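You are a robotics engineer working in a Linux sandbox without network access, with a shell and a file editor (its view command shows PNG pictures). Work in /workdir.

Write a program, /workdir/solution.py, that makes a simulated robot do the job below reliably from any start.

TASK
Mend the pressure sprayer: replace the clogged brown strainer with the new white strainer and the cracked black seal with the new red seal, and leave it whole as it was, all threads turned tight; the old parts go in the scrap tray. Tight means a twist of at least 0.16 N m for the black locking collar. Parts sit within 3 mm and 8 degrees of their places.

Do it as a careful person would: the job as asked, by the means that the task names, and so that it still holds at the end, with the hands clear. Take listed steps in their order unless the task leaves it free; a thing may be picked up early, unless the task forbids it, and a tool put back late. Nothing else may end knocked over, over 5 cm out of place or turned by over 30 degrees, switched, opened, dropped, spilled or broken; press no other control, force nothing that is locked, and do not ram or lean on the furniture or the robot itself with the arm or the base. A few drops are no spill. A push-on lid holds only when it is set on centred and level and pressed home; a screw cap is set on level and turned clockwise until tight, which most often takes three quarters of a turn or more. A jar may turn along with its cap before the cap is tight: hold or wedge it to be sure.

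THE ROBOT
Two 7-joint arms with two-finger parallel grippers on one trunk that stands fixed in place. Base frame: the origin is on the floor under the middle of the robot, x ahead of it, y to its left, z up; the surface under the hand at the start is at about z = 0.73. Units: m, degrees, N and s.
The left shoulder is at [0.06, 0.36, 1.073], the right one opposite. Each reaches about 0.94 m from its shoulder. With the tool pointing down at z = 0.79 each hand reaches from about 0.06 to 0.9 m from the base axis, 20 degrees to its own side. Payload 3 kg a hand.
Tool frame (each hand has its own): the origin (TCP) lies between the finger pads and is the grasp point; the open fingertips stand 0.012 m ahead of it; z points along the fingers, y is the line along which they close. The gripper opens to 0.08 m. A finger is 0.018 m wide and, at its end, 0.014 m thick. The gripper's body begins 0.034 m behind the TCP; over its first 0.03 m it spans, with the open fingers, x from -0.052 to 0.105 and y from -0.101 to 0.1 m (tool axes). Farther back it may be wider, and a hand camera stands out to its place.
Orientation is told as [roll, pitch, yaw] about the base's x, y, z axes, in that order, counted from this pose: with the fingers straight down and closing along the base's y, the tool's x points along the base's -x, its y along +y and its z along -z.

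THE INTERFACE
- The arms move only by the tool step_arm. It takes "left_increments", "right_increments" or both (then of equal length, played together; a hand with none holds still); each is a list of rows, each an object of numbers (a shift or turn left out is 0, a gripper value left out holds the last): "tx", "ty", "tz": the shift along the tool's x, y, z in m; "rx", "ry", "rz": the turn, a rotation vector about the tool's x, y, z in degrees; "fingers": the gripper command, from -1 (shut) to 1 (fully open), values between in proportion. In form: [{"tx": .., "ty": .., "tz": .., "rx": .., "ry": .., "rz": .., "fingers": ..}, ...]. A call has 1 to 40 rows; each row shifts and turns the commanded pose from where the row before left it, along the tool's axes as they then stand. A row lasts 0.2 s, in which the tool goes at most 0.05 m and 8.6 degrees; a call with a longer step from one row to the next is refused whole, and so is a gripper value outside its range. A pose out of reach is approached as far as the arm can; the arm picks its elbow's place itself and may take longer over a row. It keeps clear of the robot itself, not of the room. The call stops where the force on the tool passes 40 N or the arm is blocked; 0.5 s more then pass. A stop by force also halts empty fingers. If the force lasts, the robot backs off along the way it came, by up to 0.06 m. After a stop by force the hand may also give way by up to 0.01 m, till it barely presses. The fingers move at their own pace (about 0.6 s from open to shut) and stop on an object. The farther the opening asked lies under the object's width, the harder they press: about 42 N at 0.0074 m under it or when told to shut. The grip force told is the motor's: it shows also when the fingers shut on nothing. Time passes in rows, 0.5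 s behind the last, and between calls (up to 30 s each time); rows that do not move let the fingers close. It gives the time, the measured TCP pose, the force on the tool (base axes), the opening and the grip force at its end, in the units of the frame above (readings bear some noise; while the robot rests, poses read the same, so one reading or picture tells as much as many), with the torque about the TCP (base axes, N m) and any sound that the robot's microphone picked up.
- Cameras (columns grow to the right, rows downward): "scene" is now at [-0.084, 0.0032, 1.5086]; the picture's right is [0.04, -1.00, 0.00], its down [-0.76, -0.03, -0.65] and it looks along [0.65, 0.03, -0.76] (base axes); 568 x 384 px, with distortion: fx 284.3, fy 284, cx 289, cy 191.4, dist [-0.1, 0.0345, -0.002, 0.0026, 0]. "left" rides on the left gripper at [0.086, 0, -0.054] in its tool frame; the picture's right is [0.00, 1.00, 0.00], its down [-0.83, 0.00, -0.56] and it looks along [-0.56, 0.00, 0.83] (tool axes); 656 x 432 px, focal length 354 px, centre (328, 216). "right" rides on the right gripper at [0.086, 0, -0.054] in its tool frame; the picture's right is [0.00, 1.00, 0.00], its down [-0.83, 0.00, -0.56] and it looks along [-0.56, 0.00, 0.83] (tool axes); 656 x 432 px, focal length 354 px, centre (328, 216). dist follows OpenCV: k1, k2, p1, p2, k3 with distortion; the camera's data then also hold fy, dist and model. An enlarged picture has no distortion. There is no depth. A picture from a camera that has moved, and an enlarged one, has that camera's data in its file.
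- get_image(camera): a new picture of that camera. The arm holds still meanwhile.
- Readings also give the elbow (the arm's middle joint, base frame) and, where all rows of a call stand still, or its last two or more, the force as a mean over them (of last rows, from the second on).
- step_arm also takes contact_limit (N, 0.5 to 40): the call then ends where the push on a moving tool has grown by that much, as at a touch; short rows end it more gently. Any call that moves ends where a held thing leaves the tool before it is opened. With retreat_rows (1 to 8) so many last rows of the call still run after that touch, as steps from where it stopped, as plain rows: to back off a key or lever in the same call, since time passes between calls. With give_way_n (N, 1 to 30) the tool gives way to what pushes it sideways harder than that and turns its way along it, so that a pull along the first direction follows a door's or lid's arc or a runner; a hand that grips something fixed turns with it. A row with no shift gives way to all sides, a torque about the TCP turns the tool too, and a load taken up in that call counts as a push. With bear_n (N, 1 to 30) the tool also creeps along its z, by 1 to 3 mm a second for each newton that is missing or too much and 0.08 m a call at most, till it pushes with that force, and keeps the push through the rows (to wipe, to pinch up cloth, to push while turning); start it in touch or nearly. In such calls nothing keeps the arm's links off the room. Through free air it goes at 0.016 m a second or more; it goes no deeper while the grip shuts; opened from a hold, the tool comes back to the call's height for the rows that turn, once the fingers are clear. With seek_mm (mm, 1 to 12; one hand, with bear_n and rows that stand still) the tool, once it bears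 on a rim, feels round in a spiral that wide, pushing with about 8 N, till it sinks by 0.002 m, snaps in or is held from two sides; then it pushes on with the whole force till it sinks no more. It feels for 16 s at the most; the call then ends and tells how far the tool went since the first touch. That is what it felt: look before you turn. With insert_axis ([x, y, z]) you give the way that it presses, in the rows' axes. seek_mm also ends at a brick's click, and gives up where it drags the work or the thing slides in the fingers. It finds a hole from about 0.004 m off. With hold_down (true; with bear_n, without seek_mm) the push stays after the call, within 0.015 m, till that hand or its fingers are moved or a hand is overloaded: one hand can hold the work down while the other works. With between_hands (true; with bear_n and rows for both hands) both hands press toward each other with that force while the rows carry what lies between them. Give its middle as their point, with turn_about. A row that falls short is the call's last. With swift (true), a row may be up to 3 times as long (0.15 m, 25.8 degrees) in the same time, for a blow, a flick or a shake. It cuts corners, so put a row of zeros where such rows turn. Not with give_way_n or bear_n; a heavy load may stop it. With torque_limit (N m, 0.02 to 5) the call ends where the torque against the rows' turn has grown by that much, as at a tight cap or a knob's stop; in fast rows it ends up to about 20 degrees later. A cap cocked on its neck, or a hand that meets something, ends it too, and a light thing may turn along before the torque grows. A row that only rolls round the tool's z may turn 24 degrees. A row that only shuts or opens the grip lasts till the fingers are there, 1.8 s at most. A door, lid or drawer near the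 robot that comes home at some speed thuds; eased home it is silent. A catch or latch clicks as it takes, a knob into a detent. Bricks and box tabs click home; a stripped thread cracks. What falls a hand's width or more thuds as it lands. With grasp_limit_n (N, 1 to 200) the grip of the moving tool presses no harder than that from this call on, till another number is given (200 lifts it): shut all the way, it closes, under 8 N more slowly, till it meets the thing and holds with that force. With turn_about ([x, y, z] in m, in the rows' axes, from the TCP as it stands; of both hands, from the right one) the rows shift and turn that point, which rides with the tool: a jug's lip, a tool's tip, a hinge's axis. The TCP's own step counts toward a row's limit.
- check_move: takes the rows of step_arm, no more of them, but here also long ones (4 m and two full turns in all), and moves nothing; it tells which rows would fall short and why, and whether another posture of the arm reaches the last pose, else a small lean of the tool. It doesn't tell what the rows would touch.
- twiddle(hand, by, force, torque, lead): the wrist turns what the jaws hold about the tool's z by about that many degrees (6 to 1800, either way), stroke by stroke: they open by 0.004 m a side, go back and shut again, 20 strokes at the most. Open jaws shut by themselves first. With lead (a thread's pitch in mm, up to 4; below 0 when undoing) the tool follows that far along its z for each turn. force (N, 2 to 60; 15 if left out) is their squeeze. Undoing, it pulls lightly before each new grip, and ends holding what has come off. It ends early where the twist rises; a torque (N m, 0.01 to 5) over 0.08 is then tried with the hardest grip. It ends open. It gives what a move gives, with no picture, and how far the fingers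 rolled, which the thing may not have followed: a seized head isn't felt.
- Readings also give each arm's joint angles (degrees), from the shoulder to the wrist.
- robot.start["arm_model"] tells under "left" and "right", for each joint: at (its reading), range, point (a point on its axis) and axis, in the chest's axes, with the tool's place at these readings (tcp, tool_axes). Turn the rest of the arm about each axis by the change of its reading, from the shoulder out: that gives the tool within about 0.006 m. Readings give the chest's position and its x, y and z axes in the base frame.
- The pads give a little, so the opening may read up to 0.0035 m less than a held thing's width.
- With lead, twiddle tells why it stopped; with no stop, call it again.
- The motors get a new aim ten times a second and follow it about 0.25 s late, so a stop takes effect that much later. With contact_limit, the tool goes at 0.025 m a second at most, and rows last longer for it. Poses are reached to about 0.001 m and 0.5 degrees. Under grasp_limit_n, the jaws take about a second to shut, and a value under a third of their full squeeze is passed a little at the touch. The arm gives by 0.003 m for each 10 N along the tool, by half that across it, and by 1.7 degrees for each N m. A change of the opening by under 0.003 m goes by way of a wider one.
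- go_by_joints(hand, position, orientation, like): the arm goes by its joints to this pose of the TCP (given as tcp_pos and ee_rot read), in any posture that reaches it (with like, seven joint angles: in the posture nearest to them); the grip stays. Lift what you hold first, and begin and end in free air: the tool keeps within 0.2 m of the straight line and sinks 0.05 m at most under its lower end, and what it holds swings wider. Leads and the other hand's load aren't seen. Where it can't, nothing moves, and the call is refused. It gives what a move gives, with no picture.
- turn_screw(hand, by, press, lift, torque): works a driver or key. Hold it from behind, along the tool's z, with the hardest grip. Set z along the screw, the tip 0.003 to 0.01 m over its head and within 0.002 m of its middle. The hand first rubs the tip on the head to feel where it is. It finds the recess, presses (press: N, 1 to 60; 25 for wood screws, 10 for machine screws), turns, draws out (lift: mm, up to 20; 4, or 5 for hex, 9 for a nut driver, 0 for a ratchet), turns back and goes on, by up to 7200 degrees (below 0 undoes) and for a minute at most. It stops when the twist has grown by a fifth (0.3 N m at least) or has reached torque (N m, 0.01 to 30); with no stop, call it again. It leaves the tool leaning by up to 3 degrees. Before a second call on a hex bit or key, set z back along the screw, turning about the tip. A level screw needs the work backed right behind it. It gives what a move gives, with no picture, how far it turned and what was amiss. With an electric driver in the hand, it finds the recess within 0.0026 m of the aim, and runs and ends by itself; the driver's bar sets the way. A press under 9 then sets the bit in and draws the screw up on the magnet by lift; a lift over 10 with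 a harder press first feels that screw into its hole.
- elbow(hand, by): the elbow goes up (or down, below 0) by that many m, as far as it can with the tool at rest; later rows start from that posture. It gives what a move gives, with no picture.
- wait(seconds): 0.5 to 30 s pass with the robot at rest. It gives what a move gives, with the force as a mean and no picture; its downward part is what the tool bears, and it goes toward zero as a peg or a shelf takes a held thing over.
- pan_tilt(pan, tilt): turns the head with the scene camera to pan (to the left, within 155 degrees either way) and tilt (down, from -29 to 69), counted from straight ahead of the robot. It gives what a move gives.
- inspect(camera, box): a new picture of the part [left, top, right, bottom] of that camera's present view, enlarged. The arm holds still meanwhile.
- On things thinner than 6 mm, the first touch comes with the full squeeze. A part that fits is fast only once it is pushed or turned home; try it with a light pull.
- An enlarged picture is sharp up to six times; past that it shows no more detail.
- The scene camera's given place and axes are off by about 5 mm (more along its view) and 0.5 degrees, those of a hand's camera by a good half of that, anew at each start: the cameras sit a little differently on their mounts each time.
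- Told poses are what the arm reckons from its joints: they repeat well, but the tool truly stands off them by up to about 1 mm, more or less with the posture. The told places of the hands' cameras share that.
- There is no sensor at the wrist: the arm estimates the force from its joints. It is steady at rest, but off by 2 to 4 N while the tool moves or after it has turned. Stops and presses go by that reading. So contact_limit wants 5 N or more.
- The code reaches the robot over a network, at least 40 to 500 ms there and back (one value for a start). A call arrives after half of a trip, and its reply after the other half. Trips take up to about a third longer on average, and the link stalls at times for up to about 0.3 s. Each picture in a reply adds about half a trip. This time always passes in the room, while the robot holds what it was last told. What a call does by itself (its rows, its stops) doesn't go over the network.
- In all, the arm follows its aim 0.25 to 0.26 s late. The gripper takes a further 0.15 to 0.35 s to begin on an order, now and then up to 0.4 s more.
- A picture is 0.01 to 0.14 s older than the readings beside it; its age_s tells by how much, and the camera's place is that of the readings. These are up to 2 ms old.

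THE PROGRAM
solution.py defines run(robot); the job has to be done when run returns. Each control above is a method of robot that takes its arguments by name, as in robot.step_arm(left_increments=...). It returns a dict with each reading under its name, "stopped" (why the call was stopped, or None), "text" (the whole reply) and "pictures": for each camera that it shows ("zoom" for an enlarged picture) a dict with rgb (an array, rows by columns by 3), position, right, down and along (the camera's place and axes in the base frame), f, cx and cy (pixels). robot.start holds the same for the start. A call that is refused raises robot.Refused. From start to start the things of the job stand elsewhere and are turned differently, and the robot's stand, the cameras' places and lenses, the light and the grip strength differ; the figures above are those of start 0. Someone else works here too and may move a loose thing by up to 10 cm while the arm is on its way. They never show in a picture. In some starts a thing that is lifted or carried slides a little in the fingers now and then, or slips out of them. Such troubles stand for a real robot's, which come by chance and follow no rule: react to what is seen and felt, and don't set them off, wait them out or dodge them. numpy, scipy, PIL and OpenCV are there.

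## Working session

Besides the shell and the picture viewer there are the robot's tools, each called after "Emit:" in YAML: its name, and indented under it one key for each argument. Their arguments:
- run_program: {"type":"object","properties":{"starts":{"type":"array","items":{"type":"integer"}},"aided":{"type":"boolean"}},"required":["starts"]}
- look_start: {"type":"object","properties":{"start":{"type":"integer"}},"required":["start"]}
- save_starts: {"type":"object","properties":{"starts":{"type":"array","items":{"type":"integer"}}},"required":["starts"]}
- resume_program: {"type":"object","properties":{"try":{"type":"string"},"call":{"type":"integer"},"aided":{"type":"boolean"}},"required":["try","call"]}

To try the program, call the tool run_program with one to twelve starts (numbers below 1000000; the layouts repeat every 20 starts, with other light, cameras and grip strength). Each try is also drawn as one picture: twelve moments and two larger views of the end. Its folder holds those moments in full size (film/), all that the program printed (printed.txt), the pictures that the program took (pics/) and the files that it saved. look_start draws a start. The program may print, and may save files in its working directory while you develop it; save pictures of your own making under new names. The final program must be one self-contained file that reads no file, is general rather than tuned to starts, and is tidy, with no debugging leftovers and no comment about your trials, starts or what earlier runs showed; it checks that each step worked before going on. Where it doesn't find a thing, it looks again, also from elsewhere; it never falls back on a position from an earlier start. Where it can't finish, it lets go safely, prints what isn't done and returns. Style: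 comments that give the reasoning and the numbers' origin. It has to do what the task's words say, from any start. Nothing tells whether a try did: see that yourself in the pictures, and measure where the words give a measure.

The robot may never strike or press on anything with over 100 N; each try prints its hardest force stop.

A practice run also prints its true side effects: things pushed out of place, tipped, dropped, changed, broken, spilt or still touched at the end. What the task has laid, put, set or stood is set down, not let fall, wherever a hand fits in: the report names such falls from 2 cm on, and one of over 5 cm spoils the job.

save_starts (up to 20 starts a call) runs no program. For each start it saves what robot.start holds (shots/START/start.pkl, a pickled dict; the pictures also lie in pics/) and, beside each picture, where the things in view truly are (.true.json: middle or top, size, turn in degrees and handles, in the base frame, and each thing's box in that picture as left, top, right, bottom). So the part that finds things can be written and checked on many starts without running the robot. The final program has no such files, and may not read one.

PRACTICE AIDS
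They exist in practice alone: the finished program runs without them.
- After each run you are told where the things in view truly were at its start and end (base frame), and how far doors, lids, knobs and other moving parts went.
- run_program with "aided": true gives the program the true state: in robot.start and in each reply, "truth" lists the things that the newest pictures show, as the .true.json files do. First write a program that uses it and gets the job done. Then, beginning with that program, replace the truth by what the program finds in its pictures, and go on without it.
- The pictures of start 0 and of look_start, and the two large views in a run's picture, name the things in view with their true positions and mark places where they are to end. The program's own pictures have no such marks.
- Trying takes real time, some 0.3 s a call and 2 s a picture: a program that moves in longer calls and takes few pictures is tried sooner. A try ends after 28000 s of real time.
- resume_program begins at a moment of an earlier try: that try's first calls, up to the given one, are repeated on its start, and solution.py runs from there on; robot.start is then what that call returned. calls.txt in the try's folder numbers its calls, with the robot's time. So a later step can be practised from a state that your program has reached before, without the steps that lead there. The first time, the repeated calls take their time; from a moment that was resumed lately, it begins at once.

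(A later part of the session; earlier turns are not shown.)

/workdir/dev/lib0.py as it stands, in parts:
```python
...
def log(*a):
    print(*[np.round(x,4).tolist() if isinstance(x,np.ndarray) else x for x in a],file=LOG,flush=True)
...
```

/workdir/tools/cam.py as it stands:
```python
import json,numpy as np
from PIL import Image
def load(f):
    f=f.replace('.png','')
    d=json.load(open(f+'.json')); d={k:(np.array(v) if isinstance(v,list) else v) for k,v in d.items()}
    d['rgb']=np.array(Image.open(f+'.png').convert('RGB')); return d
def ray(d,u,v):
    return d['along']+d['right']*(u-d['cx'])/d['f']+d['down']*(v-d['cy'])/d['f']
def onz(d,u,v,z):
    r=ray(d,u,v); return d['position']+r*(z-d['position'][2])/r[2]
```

View /tmp/a.png

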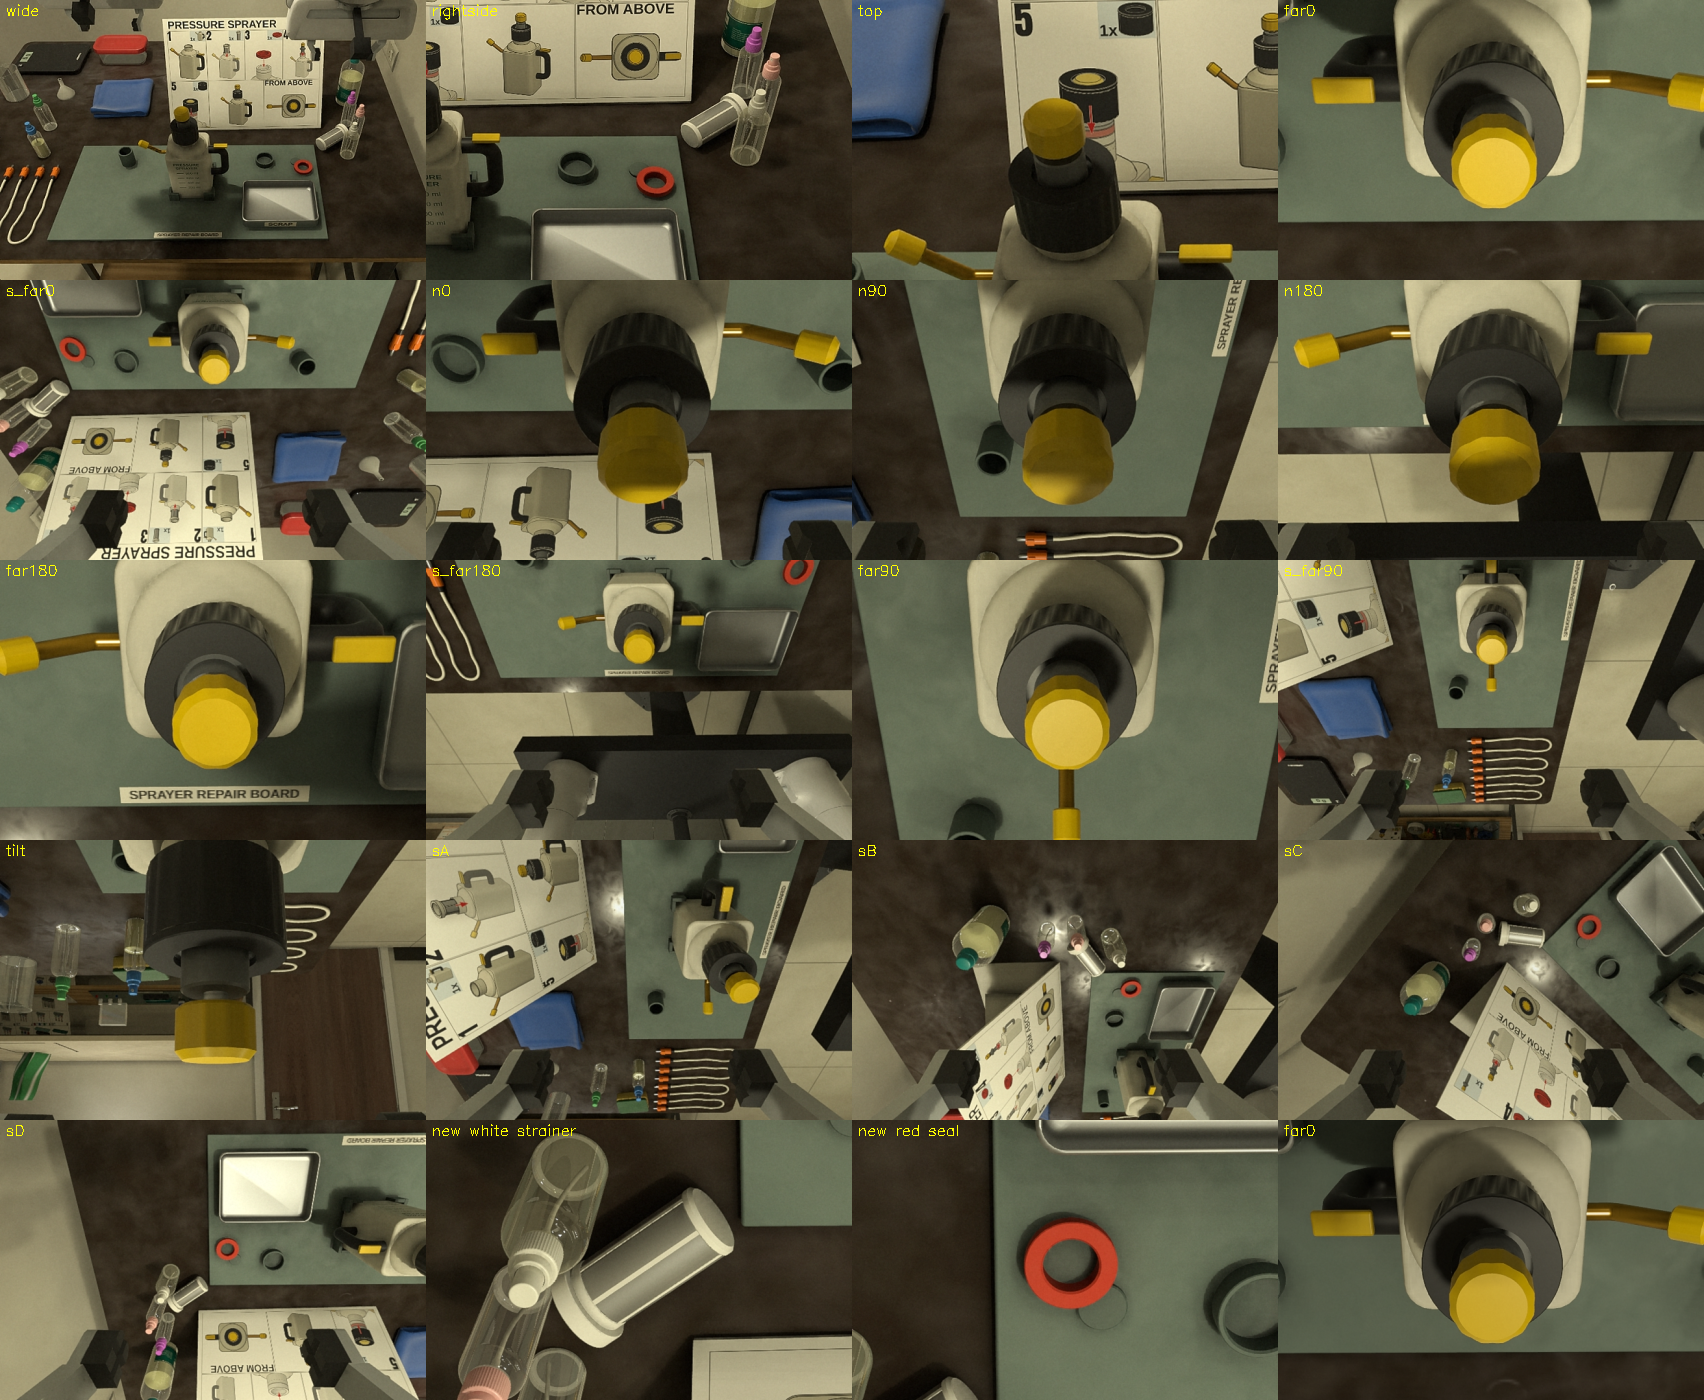

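```bash
cd /workdir && mkdir -p src && cat > src/a_head.py <<'EOF'
"""Mend the pressure sprayer: new strainer, new seal, old parts into the scrap tray.

The leaflet gives the stack on the tank's neck, from below: strainer, seal, pump, collar.
All four are turned parts, so one method finds them all: the edges of a solid of revolution
are fitted to the pictures. The fits have under a millimetre of play, so each hand's camera
is first calibrated on the sprayer, and each part is measured again as it sits in the fingers.

Units: m, degrees, N; tables of shapes are in mm.
"""
import itertools

import cv2
import numpy as np
from scipy import ndimage
from scipy.optimize import least_squares
from scipy.spatial.transform import Rotation

MM = 0.001
X, Y, UP = np.eye(3)


# ---------------------------------------------------------------------------- geometry

def unit(v):
    v = np.asarray(v, float)
    return v / np.maximum(np.linalg.norm(v, axis=-1, keepdims=True), 1e-12)


def spin(axis, degrees):
    """The matrix of a turn about an axis."""
    return Rotation.from_rotvec(unit(axis) * degrees, degrees=True).as_matrix()


def rotvec(matrix):
    """The rotation vector of a matrix, in degrees."""
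    return Rotation.from_matrix(matrix).as_rotvec(degrees=True)


def angle(a, b):
    return float(np.degrees(np.arccos(np.clip(unit(a) @ unit(b), -1, 1))))


def across(axis):
    """Two unit vectors square to the axis and to each other."""
    first = unit(np.cross(axis, X if abs(axis[0]) < 0.7 else Y))
    return first, np.cross(axis, first)


def swing(a, b):
    """The smallest turn that takes direction a to direction b."""
    normal = np.cross(a, b)
    return spin(normal if np.linalg.norm(normal) > 1e-9 else across(a)[0], angle(a, b))


def at_height(point, z):
    return np.array([point[0], point[1], z])


def apart(a, b):
    """The distance of two points as seen from above."""
    return float(np.hypot(a[0] - b[0], a[1] - b[1]))


class Pose:
    """Where a thing is: the middle of its foot and its axes (columns; z is its own 'up')."""

    def __init__(self, foot, axes=None):
        self.foot = np.array(foot, float)
        self.axes = np.eye(3) if axes is None else axes

    @property
    def up(self):
        return self.axes[:, 2]

    def at(self, height):
        return self.foot + self.up * height

    def to_world(self, points):
        return points @ self.axes.T + self.foot

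    def to_local(self, points):
        return (points - self.foot) @ self.axes

    def shifted(self, by):
        return Pose(self.foot + by, self.axes)

    def turned(self, turn, about):
        return Pose(about + turn @ (self.foot - about), turn @ self.axes)

    def inverse(self):
        return Pose(-self.foot @ self.axes, self.axes.T)

    def __matmul__(self, inner):
        return Pose(self.to_world(inner.foot), self.axes @ inner.axes)


class Turned:
    """A solid of revolution, given by its outline as (radius, height) in mm.

    The outline runs outward along the underside, up the outside and inward over the top.
    The corners listed in `faint` show no dependable line and are left out of the edges.
    """

    def __init__(self, outline, faint=()):
        self.outline = np.array(outline, float) * MM
        self.radius, self.height = self.outline.max(axis=0)
        self.middle = UP * (self.height + self.outline[:, 1].min()) / 2
        self.steps = np.roll(self.outline, -1, axis=0) - self.outline
        turn = np.linspace(0, 2 * np.pi, 48, endpoint=False)
        out = np.c_[np.cos(turn), np.sin(turn), 0 * turn]
        rings = [r * out + z * UP for k, (r, z) in enumerate(self.outline) if r > 0 and k not in faint]
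        self.rings = np.vstack(rings), np.tile(np.cross(UP, out), (len(rings), 1))

    def hides(self, points, eye):
        """Which points the solid hides from the eye: each ray is cut with each cone and disc."""
        ray = unit(eye - points)
        a = (ray[:, :2] ** 2).sum(1)[:, None]
        b = (ray[:, :2] * points[:, :2]).sum(1)[:, None]
        c = (points[:, :2] ** 2).sum(1)[:, None]
        z, rise = points[:, 2:], ray[:, 2:]
        (r0, z0), (dr, dz) = self.outline.T, self.steps.T
        flat = np.abs(dz) < 1e-9
        own = 0.7 * MM                      # a cut nearer than this is the point's own surface
        with np.errstate(all="ignore"):
            t = (z0 - z) / rise
            share = (np.sqrt(a * t * t + 2 * b * t + c) - r0) / dr
            hit = flat & (t > own) & (share >= 0) & (share <= 1)
            start, slope = r0 + dr / dz * (z - z0), dr / dz * rise
            qa, qb, qc = a - slope ** 2, b - start * slope, c - start ** 2
            for sign in (-1, 1):
                t = (-qb + sign * np.sqrt(qb * qb - qa * qc)) / qa
                share = (z + t * rise - z0) / dz
                hit |= ~flat & (t > own) & (share >= 0) & (share <= 1)
        return hit.any(axis=1)

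    def edges(self, eye):
        """Points and directions of the corner lines and silhouettes that the eye sees."""
        points, directions = [self.rings[0]], [self.rings[1]]
        far, bearing = np.hypot(eye[0], eye[1]) + 1e-9, np.arctan2(eye[1], eye[0])
        for (r, z), (dr, dz) in zip(self.outline, self.steps):
            if dz < 3 * MM:
                continue
            grazing = (r + dr / dz * (eye[2] - z)) / far
            if abs(grazing) < 1:
                count = int(np.ceil(dz / (3 * MM)))
                share = (np.arange(count)[:, None] + 0.5) / count
                for turn in bearing + np.arccos(grazing) * np.array([-1, 1]):
                    out = np.array([np.cos(turn), np.sin(turn), 0])
                    points.append((r + dr * share) * out + (z + dz * share) * UP)
                    directions.append(np.tile(unit(dr * out + dz * UP), (count, 1)))
        points, directions = np.vstack(points), np.vstack(directions)
        seen = ~self.hides(points, eye)
        return points[seen], directions[seen]

    def skin(self, low=-1.0, high=1.0, spacing=5 * MM):
        """Points spread over the surface between two heights."""
        points = []
        for corner, step in zip(self.outline, self.steps):
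            count = round(np.linalg.norm(step) / spacing + 0.2)
            for r, z in corner + step * (np.arange(count)[:, None] + 0.5) / max(count, 1):
                if r > 0 and low <= z <= high:
                    turn = np.linspace(0, 2 * np.pi, max(4, int(2 * np.pi * r / spacing)), endpoint=False)
                    points.append(np.c_[r * np.cos(turn), r * np.sin(turn), z + 0 * turn])
        return np.vstack(points)

    def lowest(self, pose):
        """The height of the solid's lowest point."""
        r, z = self.outline.T
        return pose.foot[2] + (z * pose.up[2] - r * np.hypot(*pose.up[:2])).min()


class Frame:
    """A thing known by straight edges, given as pairs of end points in mm."""

    def __init__(self, lines, spacing):
        points, directions = [], []
        for a, b in np.array(lines, float) * MM:
            count = int(np.linalg.norm(b - a) / spacing) + 1
            points.append(a + (b - a) * (np.arange(count)[:, None] + 0.5) / count)
            directions.append(np.tile(unit(b - a), (count, 1)))
        self.lines = np.vstack(points), np.vstack(directions)
        self.middle = self.lines[0].mean(axis=0)

    def edges(self, _eye):
        return self.lines


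EOF
cat > src/c_vision.py <<'EOF'
# ---------------------------------------------------------------------------- pictures

def sample(image, pixels):
    """An image's values at (column, row) places of any shape, interpolated."""
    flat = pixels.reshape(-1, 2).astype(np.float32)
    count = len(flat)
    flat = np.pad(flat, ((0, -count % 1000 + 1000), (0, 0))).reshape(-1, 1000, 2)  # remap limits a side's length
    values = cv2.remap(image, flat, None, cv2.INTER_LINEAR, borderMode=cv2.BORDER_REPLICATE)
    return values.reshape(-1, *image.shape[2:])[:count].reshape(pixels.shape[:-1] + image.shape[2:])


class View:
    """A picture without distortion, with its camera (axes: right, down, along).

    `blinds` are boxes (pose, low corner, high corner) that block the sight, such as the fingers.
    """

    def __init__(self, picture, mount=None, blinds=()):
        self.rgb = picture["rgb"]
        axes = Rotation.from_matrix(np.column_stack([picture[k] for k in ("right", "down", "along")])).as_matrix()
        self.told = Pose(picture["position"], axes)
        self.camera = self.told @ mount if mount else self.told
        self.f = picture["f"]
        self.centre = np.array([picture["cx"], picture["cy"]]) - 0.5    # told from the pixels' corners
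        self.blinds = list(blinds)
        # In logarithms an edge is as strong in the shade as in the light; the offset tames the grain.
        self.smooth = cv2.GaussianBlur(self.rgb.astype(np.float32), (0, 0), 0.8)
        self.log = np.log(self.smooth + 14)
        self.grains = {}

    def project(self, points):
        local = self.camera.to_local(points)
        return self.centre + self.f * local[..., :2] / np.maximum(local[..., 2:], 1e-3)

    def slopes(self, points):
        """How each point's pixel moves with the point (n x 2 x 3)."""
        local, axes = self.camera.to_local(points), self.camera.axes.T
        depth = local[:, 2, None, None]
        return self.f / depth * (axes[:2] - local[:, :2, None] / depth * axes[2])

    def scale(self, point):
        """Pixels per metre at a point."""
        return self.f / max(self.camera.to_local(point)[2], 0.02)

    def on_plane(self, pixels, z):
        rays = np.c_[(np.atleast_2d(pixels) - self.centre) / self.f, np.ones(len(np.atleast_2d(pixels)))]
        rays = rays @ self.camera.axes.T
        return self.camera.foot + rays * (z - self.camera.foot[2]) / np.minimum(rays[:, 2:], -1e-3)

    def sees(self, points, others=()):
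        """Which points lie in the picture and are hidden by no blind and none of the other solids."""
        pixels, (rows, columns) = self.project(points), self.rgb.shape[:2]
        seen = np.all((pixels > 2) & (pixels < [columns - 3, rows - 3]), axis=1)
        for pose, low, high in self.blinds:
            eye = pose.to_local(self.camera.foot)
            way = pose.to_local(points) - eye + 1e-12
            near, far = (low - eye) / way, (high - eye) / way
            enter, leave = np.minimum(near, far).max(axis=1), np.maximum(near, far).min(axis=1)
            seen &= ~((enter < leave) & (enter < 1) & (leave > 0))
        for shape, pose in others:
            seen &= ~shape.hides(pose.to_local(points), pose.to_local(self.camera.foot))
        return seen

    def outline(self, shape, pose, others=()):
        """A shape's visible edges: points, pixels and the edges' normals in the picture."""
        points, directions = shape.edges(pose.to_local(self.camera.foot))
        points, directions = pose.to_world(points), directions @ pose.axes.T
        seen = self.sees(points, others)
        points, directions = points[seen], directions[seen]
        along = unit(np.einsum("nij,nj->ni", self.slopes(points), directions))
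        return points, self.project(points), along[:, ::-1] * [1, -1]

    def grain(self, blur):
        """The edges' directions as (cos, sin) of twice their angle, near 1 in length at any clear edge."""
        blur = 2 ** (round(2 * np.log2(max(blur, 0.7))) / 2)
        if blur not in self.grains:
            image = cv2.GaussianBlur(self.log, (0, 0), 0.6 * blur)
            gx, gy = (cv2.Sobel(image, cv2.CV_32F, i, 1 - i) / 8 for i in (1, 0))
            xx, yy, xy = (gx * gx).mean(2), (gy * gy).mean(2), (gx * gy).mean(2)
            floor = (0.03 / np.hypot(0.6 * blur, 1)) ** 2      # a step of some 8 % counts half
            self.grains[blur] = np.float32(np.dstack([xx - yy, 2 * xy]) / (xx + yy + floor)[..., None])
        return self.grains[blur]

    def nearest_edges(self, pixels, normals, reach):
        """How far along each normal the picture's edge lies (pixels), and how clear it is (0..1)."""
        reach = max(reach, 1.5)
        steps = np.arange(-np.ceil(2 * reach) - 3, np.ceil(2 * reach) + 4) / 2
        line = pixels[:, None] + steps[:, None] * normals[:, None]
        beside = normals[:, None, ::-1] * [1, -1]
        strips = [sample(self.log, line + k * beside) for k in (-2, 0, 2)]
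        profile = np.mean(strips, axis=0)
        slope = np.sqrt(((profile[:, 2:] - profile[:, :-2]) ** 2).mean(axis=2))
        askew = np.sqrt(((strips[2] - strips[0])[:, 2:-2] ** 2).mean(axis=2)) / 4
        before, peak, after, steps = slope[:, :-2], slope[:, 1:-1], slope[:, 2:], steps[2:-2]
        clear = peak ** 2 / (peak ** 2 + 0.02 ** 2 + (2 * askew) ** 2)
        clear *= (peak >= before) & (peak > after)
        best = np.argmax(clear * peak ** 0.3 * np.exp(-(steps / reach) ** 2), axis=1)
        before, peak, after, clear = (a[np.arange(len(a)), best] for a in (before, peak, after, clear))
        fine = 0.25 * (after - before) / np.maximum(2 * peak - before - after, 1e-9)
        return steps[best] + np.clip(fine, -0.5, 0.5), clear


def match(views, shape, pose, shifts, blur, others=()):
    """For each shift of a pose, how well the shape's edges run with the pictures' (0: chance, 1: all)."""
    total, count = np.zeros(len(shifts)), 20            # few edges in sight prove little
    for view in views:
        points, pixels, normals = view.outline(shape, pose, others)
        if len(points):
            points, pixels, (nx, ny) = points[::2], pixels[::2], normals[::2].T
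            moved = pixels + (shifts @ view.slopes(points).reshape(-1, 3).T).reshape(len(shifts), -1, 2)
            grain = sample(view.grain(blur * view.scale(points[0])), moved)
            total += grain.reshape(len(shifts), -1) @ np.c_[nx * nx - ny * ny, 2 * nx * ny].ravel()
            count += len(points)
    return total / count


def lattice(reach, step):
    """Shifts that fill a box of the given half sizes."""
    lines = [np.arange(-int(r / step), int(r / step) + 1) * step for r in reach]
    return np.stack(np.meshgrid(*lines, indexing="ij"), axis=-1).reshape(-1, 3)


def best_match(views, shape, poses, shifts, blur, others=()):
    """The best of all the poses with all the shifts, as (score, pose)."""
    found = []
    for pose in poses:
        scores = match(views, shape, pose, shifts, blur, others)
        found.append((scores.max(), pose.shifted(shifts[scores.argmax()])))
    return max(found, key=lambda item: item[0])


class Fit:
    """A shape's pose refined on the edges of one or more pictures.

    `shift` (m) and `turn` (degrees) tell how far the pose may be off along and about each of the
    `axes`; they hold it where the pictures leave it open. `share` is the part of the expected edges
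    that was found, and `weight` the inverse covariance of the place.
    """

    def __init__(self, views, shape, pose, shift, turn, others=(), reach=2 * MM, axes=np.eye(3), grade=0.2 * MM):
        spread = np.r_[np.broadcast_to(shift, 3), np.radians(np.broadcast_to(turn, 3))]
        both = np.kron(np.eye(2), axes)
        prior = both @ np.diag(1 / np.maximum(spread, 1e-6) ** 2) @ both.T
        moved = np.zeros(6)
        for width in np.r_[np.geomspace(reach, 2.5 * grade, 6), [2.5 * grade] * 2]:
            middle = pose.to_world(shape.middle)
            normal, pull, found, self.count = prior.copy(), -prior @ moved, 0.0, 0
            for view in views:
                points, pixels, normals = view.outline(shape, pose, others)
                if not len(points):
                    continue
                scale = view.scale(middle)
                misses, clear = view.nearest_edges(pixels, normals, width * scale)
                rows = np.einsum("ni,nij->nj", normals, view.slopes(points))
                rows = np.c_[rows, np.cross(points - middle, rows)]
                noise = np.hypot(0.3, grade * scale)
                # Neighbouring edge points err together, so each counts as a quarter of a reading.
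                weights = clear / (1 + (misses / max(0.5 * width * scale, 0.7)) ** 2) ** 2 / (4 * noise ** 2)
                normal += rows.T @ (rows * weights[:, None])
                pull += rows.T @ (weights * misses)
                found += np.sum((clear > 0.4) & (np.abs(misses) < 2 * noise))
                self.count += len(points)
            step = np.linalg.solve(normal, pull)
            moved += step
            pose = pose.turned(Rotation.from_rotvec(step[3:]).as_matrix(), middle).shifted(step[:3])
        self.pose, self.share = pose, found / max(self.count, 40)
        self.weight = np.linalg.inv(np.linalg.inv(normal)[:3, :3])


EOF
cat > src/b_shapes.py <<'EOF'
# ---------------------------------------------------------------------------- the things
HEAD = Turned([(0, -11), (23, -11), (23, 0), (28.5, 0), (28.5, 37), (16.5, 37), (16.5, 32), (13.3, 32), (13.3, 50), (5, 50), (5, 57), (14, 57), (15.6, 58.5), (15.6, 74.5), (13, 76.5), (0, 76.5)], faint=(1, 2, 6, 7, 9, 10, 11))


EOF
cat > build.sh <<'EOF'
#!/bin/bash
cd /workdir; cat src/[a-y]_*.py > dev/core.py
EOF
chmod +x build.sh; ./build.sh
cat > tools/dbg.py <<'EOF'
import sys; sys.path.insert(0,'/workdir/dev'); sys.path.insert(0,'/workdir/tools')
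from core import *
import pickle,json,glob,time
from cam import load
np.set_printoptions(precision=2,suppress=True,linewidth=170)
def draw(view,items,tag='',gamma=0.6,size=None,up=1):
    im=(255*(view.rgb/255)**gamma).astype('uint8').copy()
    if up!=1: im=cv2.resize(im,None,fx=up,fy=up,interpolation=cv2.INTER_CUBIC)
    for k,it in enumerate(items):
        for p in view.outline(*it)[1]:
            cv2.circle(im,tuple(np.int32(((p+.5)*up-.5)*16)),16,[(0,255,0),(255,0,255),(0,255,255),(255,255,0)][k%4],-1,cv2.LINE_AA,4)
    if size: im=cv2.resize(im,size,interpolation=cv2.INTER_AREA)
    cv2.putText(im,tag,(4,14),0,0.45,(255,255,0))
    return im
def sheet(ims,cols,out='/tmp/a.png'):
    h=max(i.shape[0] for i in ims); w=max(i.shape[1] for i in ims)
    M=np.zeros(((len(ims)+cols-1)//cols*h,cols*w,3),'uint8')
    for k,i in enumerate(ims): M[k//cols*h:k//cols*h+i.shape[0],k%cols*w:k%cols*w+i.shape[1]]=i
    cv2.imwrite(out,M[...,::-1])
def ringres(shape,obs,reach=1*MM):
    """per outline corner / side: dr,dz (mm) that the pictures ask for. obs=[(view,pose,others)]"""
    acc={}
    for view,pose,others in obs:
        P,px,n=view.outline(shape,pose,others)
        if not len(P): continue
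        m,c=view.nearest_edges(px,n,reach*view.scale(P[0]))
        L=pose.to_local(P); r=np.hypot(L[:,0],L[:,1]); out=unit(L*[1,1,0])@pose.axes.T
        J=np.einsum('ni,nij->nj',n,view.slopes(P))/view.scale(P[0]); m=m/view.scale(P[0])/MM
        for i in range(len(P)):
            d=np.hypot(*(shape.outline-[r[i],L[i,2]]).T); k=d.argmin()
            key=('ring',int(k),*np.round(shape.outline[k]/MM,1).tolist()) if d[k]<1e-6 else ('side',0,round(r[i]/MM,1),0)
            acc.setdefault(key,[]).append((J[i]@out[i],J[i]@pose.up,m[i],c[i]))
    for key in sorted(acc):
        a=np.array(acc[key]); x=np.zeros(2)
        for it in range(8):
            e=a[:,2]-a[:,:2]@x; w=a[:,3]/(1+(e/0.25)**2)**2
            x=np.linalg.solve(a[:,:2].T@(a[:,:2]*w[:,None])+np.eye(2)*.3,a[:,:2].T@(w*a[:,2]))
        print(key,'n',len(a),'dr,dz',x,'found %.2f'%np.mean((a[:,3]>.4)&(abs(e)<.3)))
EOF
cat > /tmp/t1.py <<'EOF'
from dbg import *
obs=[];ims=[]
for s in (7,11,15,18):
    d=pickle.load(open(f'runs/009_start{s}/data.pkl','rb'))
    N=np.r_[d['T']['black locking collar']['centre'][:2],0.9033]
    for h in ('right','left'):
        t0=time.time()
        E=[e for e in d['D'] if e['h']==h and e['tag'] in ('far0','n0','n90','n180','far180','far90','tilt')]
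        V=[View(e['pic']) for e in E]; mount=Pose([0,0,0]); pose=Pose(N)
        for it in range(3):
            F=[]
            for v in V:
                v.camera=v.told@mount
                p=pose
                if it==0: sc,p=best_match([v],HEAD,[pose],lattice([.012,.012,.006],1.5*MM)@v.camera.axes.T,1*MM)
                F.append(Fit([v],HEAD,p,0.01,0))
            loc=[v.camera.to_local(f.pose.at(0.05)) for v,f in zip(V,F)]
            W=[np.linalg.cholesky(np.linalg.inv(np.linalg.inv(f.weight)+np.eye(3)*(0.15*MM)**2)).T for f in F]
            def res(x):
                m=Pose(x[:3],Rotation.from_rotvec(x[3:6]).as_matrix())
                return np.r_[np.concatenate([w@((v.told@m).to_world(l)-x[6:]) for v,l,w in zip(V,loc,W)]),x[:3]/0.004,x[3:6]/0.006]
            r=least_squares(res,np.r_[np.zeros(6),pose.at(0.05)],x_scale=1e-3); x=r.x
            mount=Pose(x[:3],Rotation.from_rotvec(x[3:6]).as_matrix()); pose=Pose(x[6:]-UP*0.05)
        print(s,h,'mount',x[:3]/MM,np.degrees(x[3:6]),'err',(pose.foot-N)/MM,'share',np.array([f.share for f in F]),'cost %.1f t %.1f'%(r.cost,time.time()-t0))
        if s==7: print(np.array([(f.pose.foot-pose.foot)@v.camera.axes/MM for f,v in zip(F,V)]).T)
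        obs+=[(v,pose,()) for v in V]
        if s==7 and h=='right': ims=[draw(V[i],[(HEAD,pose)]) for i in (0,1,6)]
ringres(HEAD,obs,1.5*MM); sheet(ims,3)
EOF
export PYTHONPATH=/workdir/tools; python3 /tmp/t1.py
```

```text
Traceback (most recent call last):
  File "/tmp/t1.py", line 1, in <module>
    from dbg import *
  File "/workdir/tools/dbg.py", line 2, in <module>
    from core import *
  File "/workdir/dev/core.py", line 12, in <module>
    import cv2
ModuleNotFoundError: No module named 'cv2'
```

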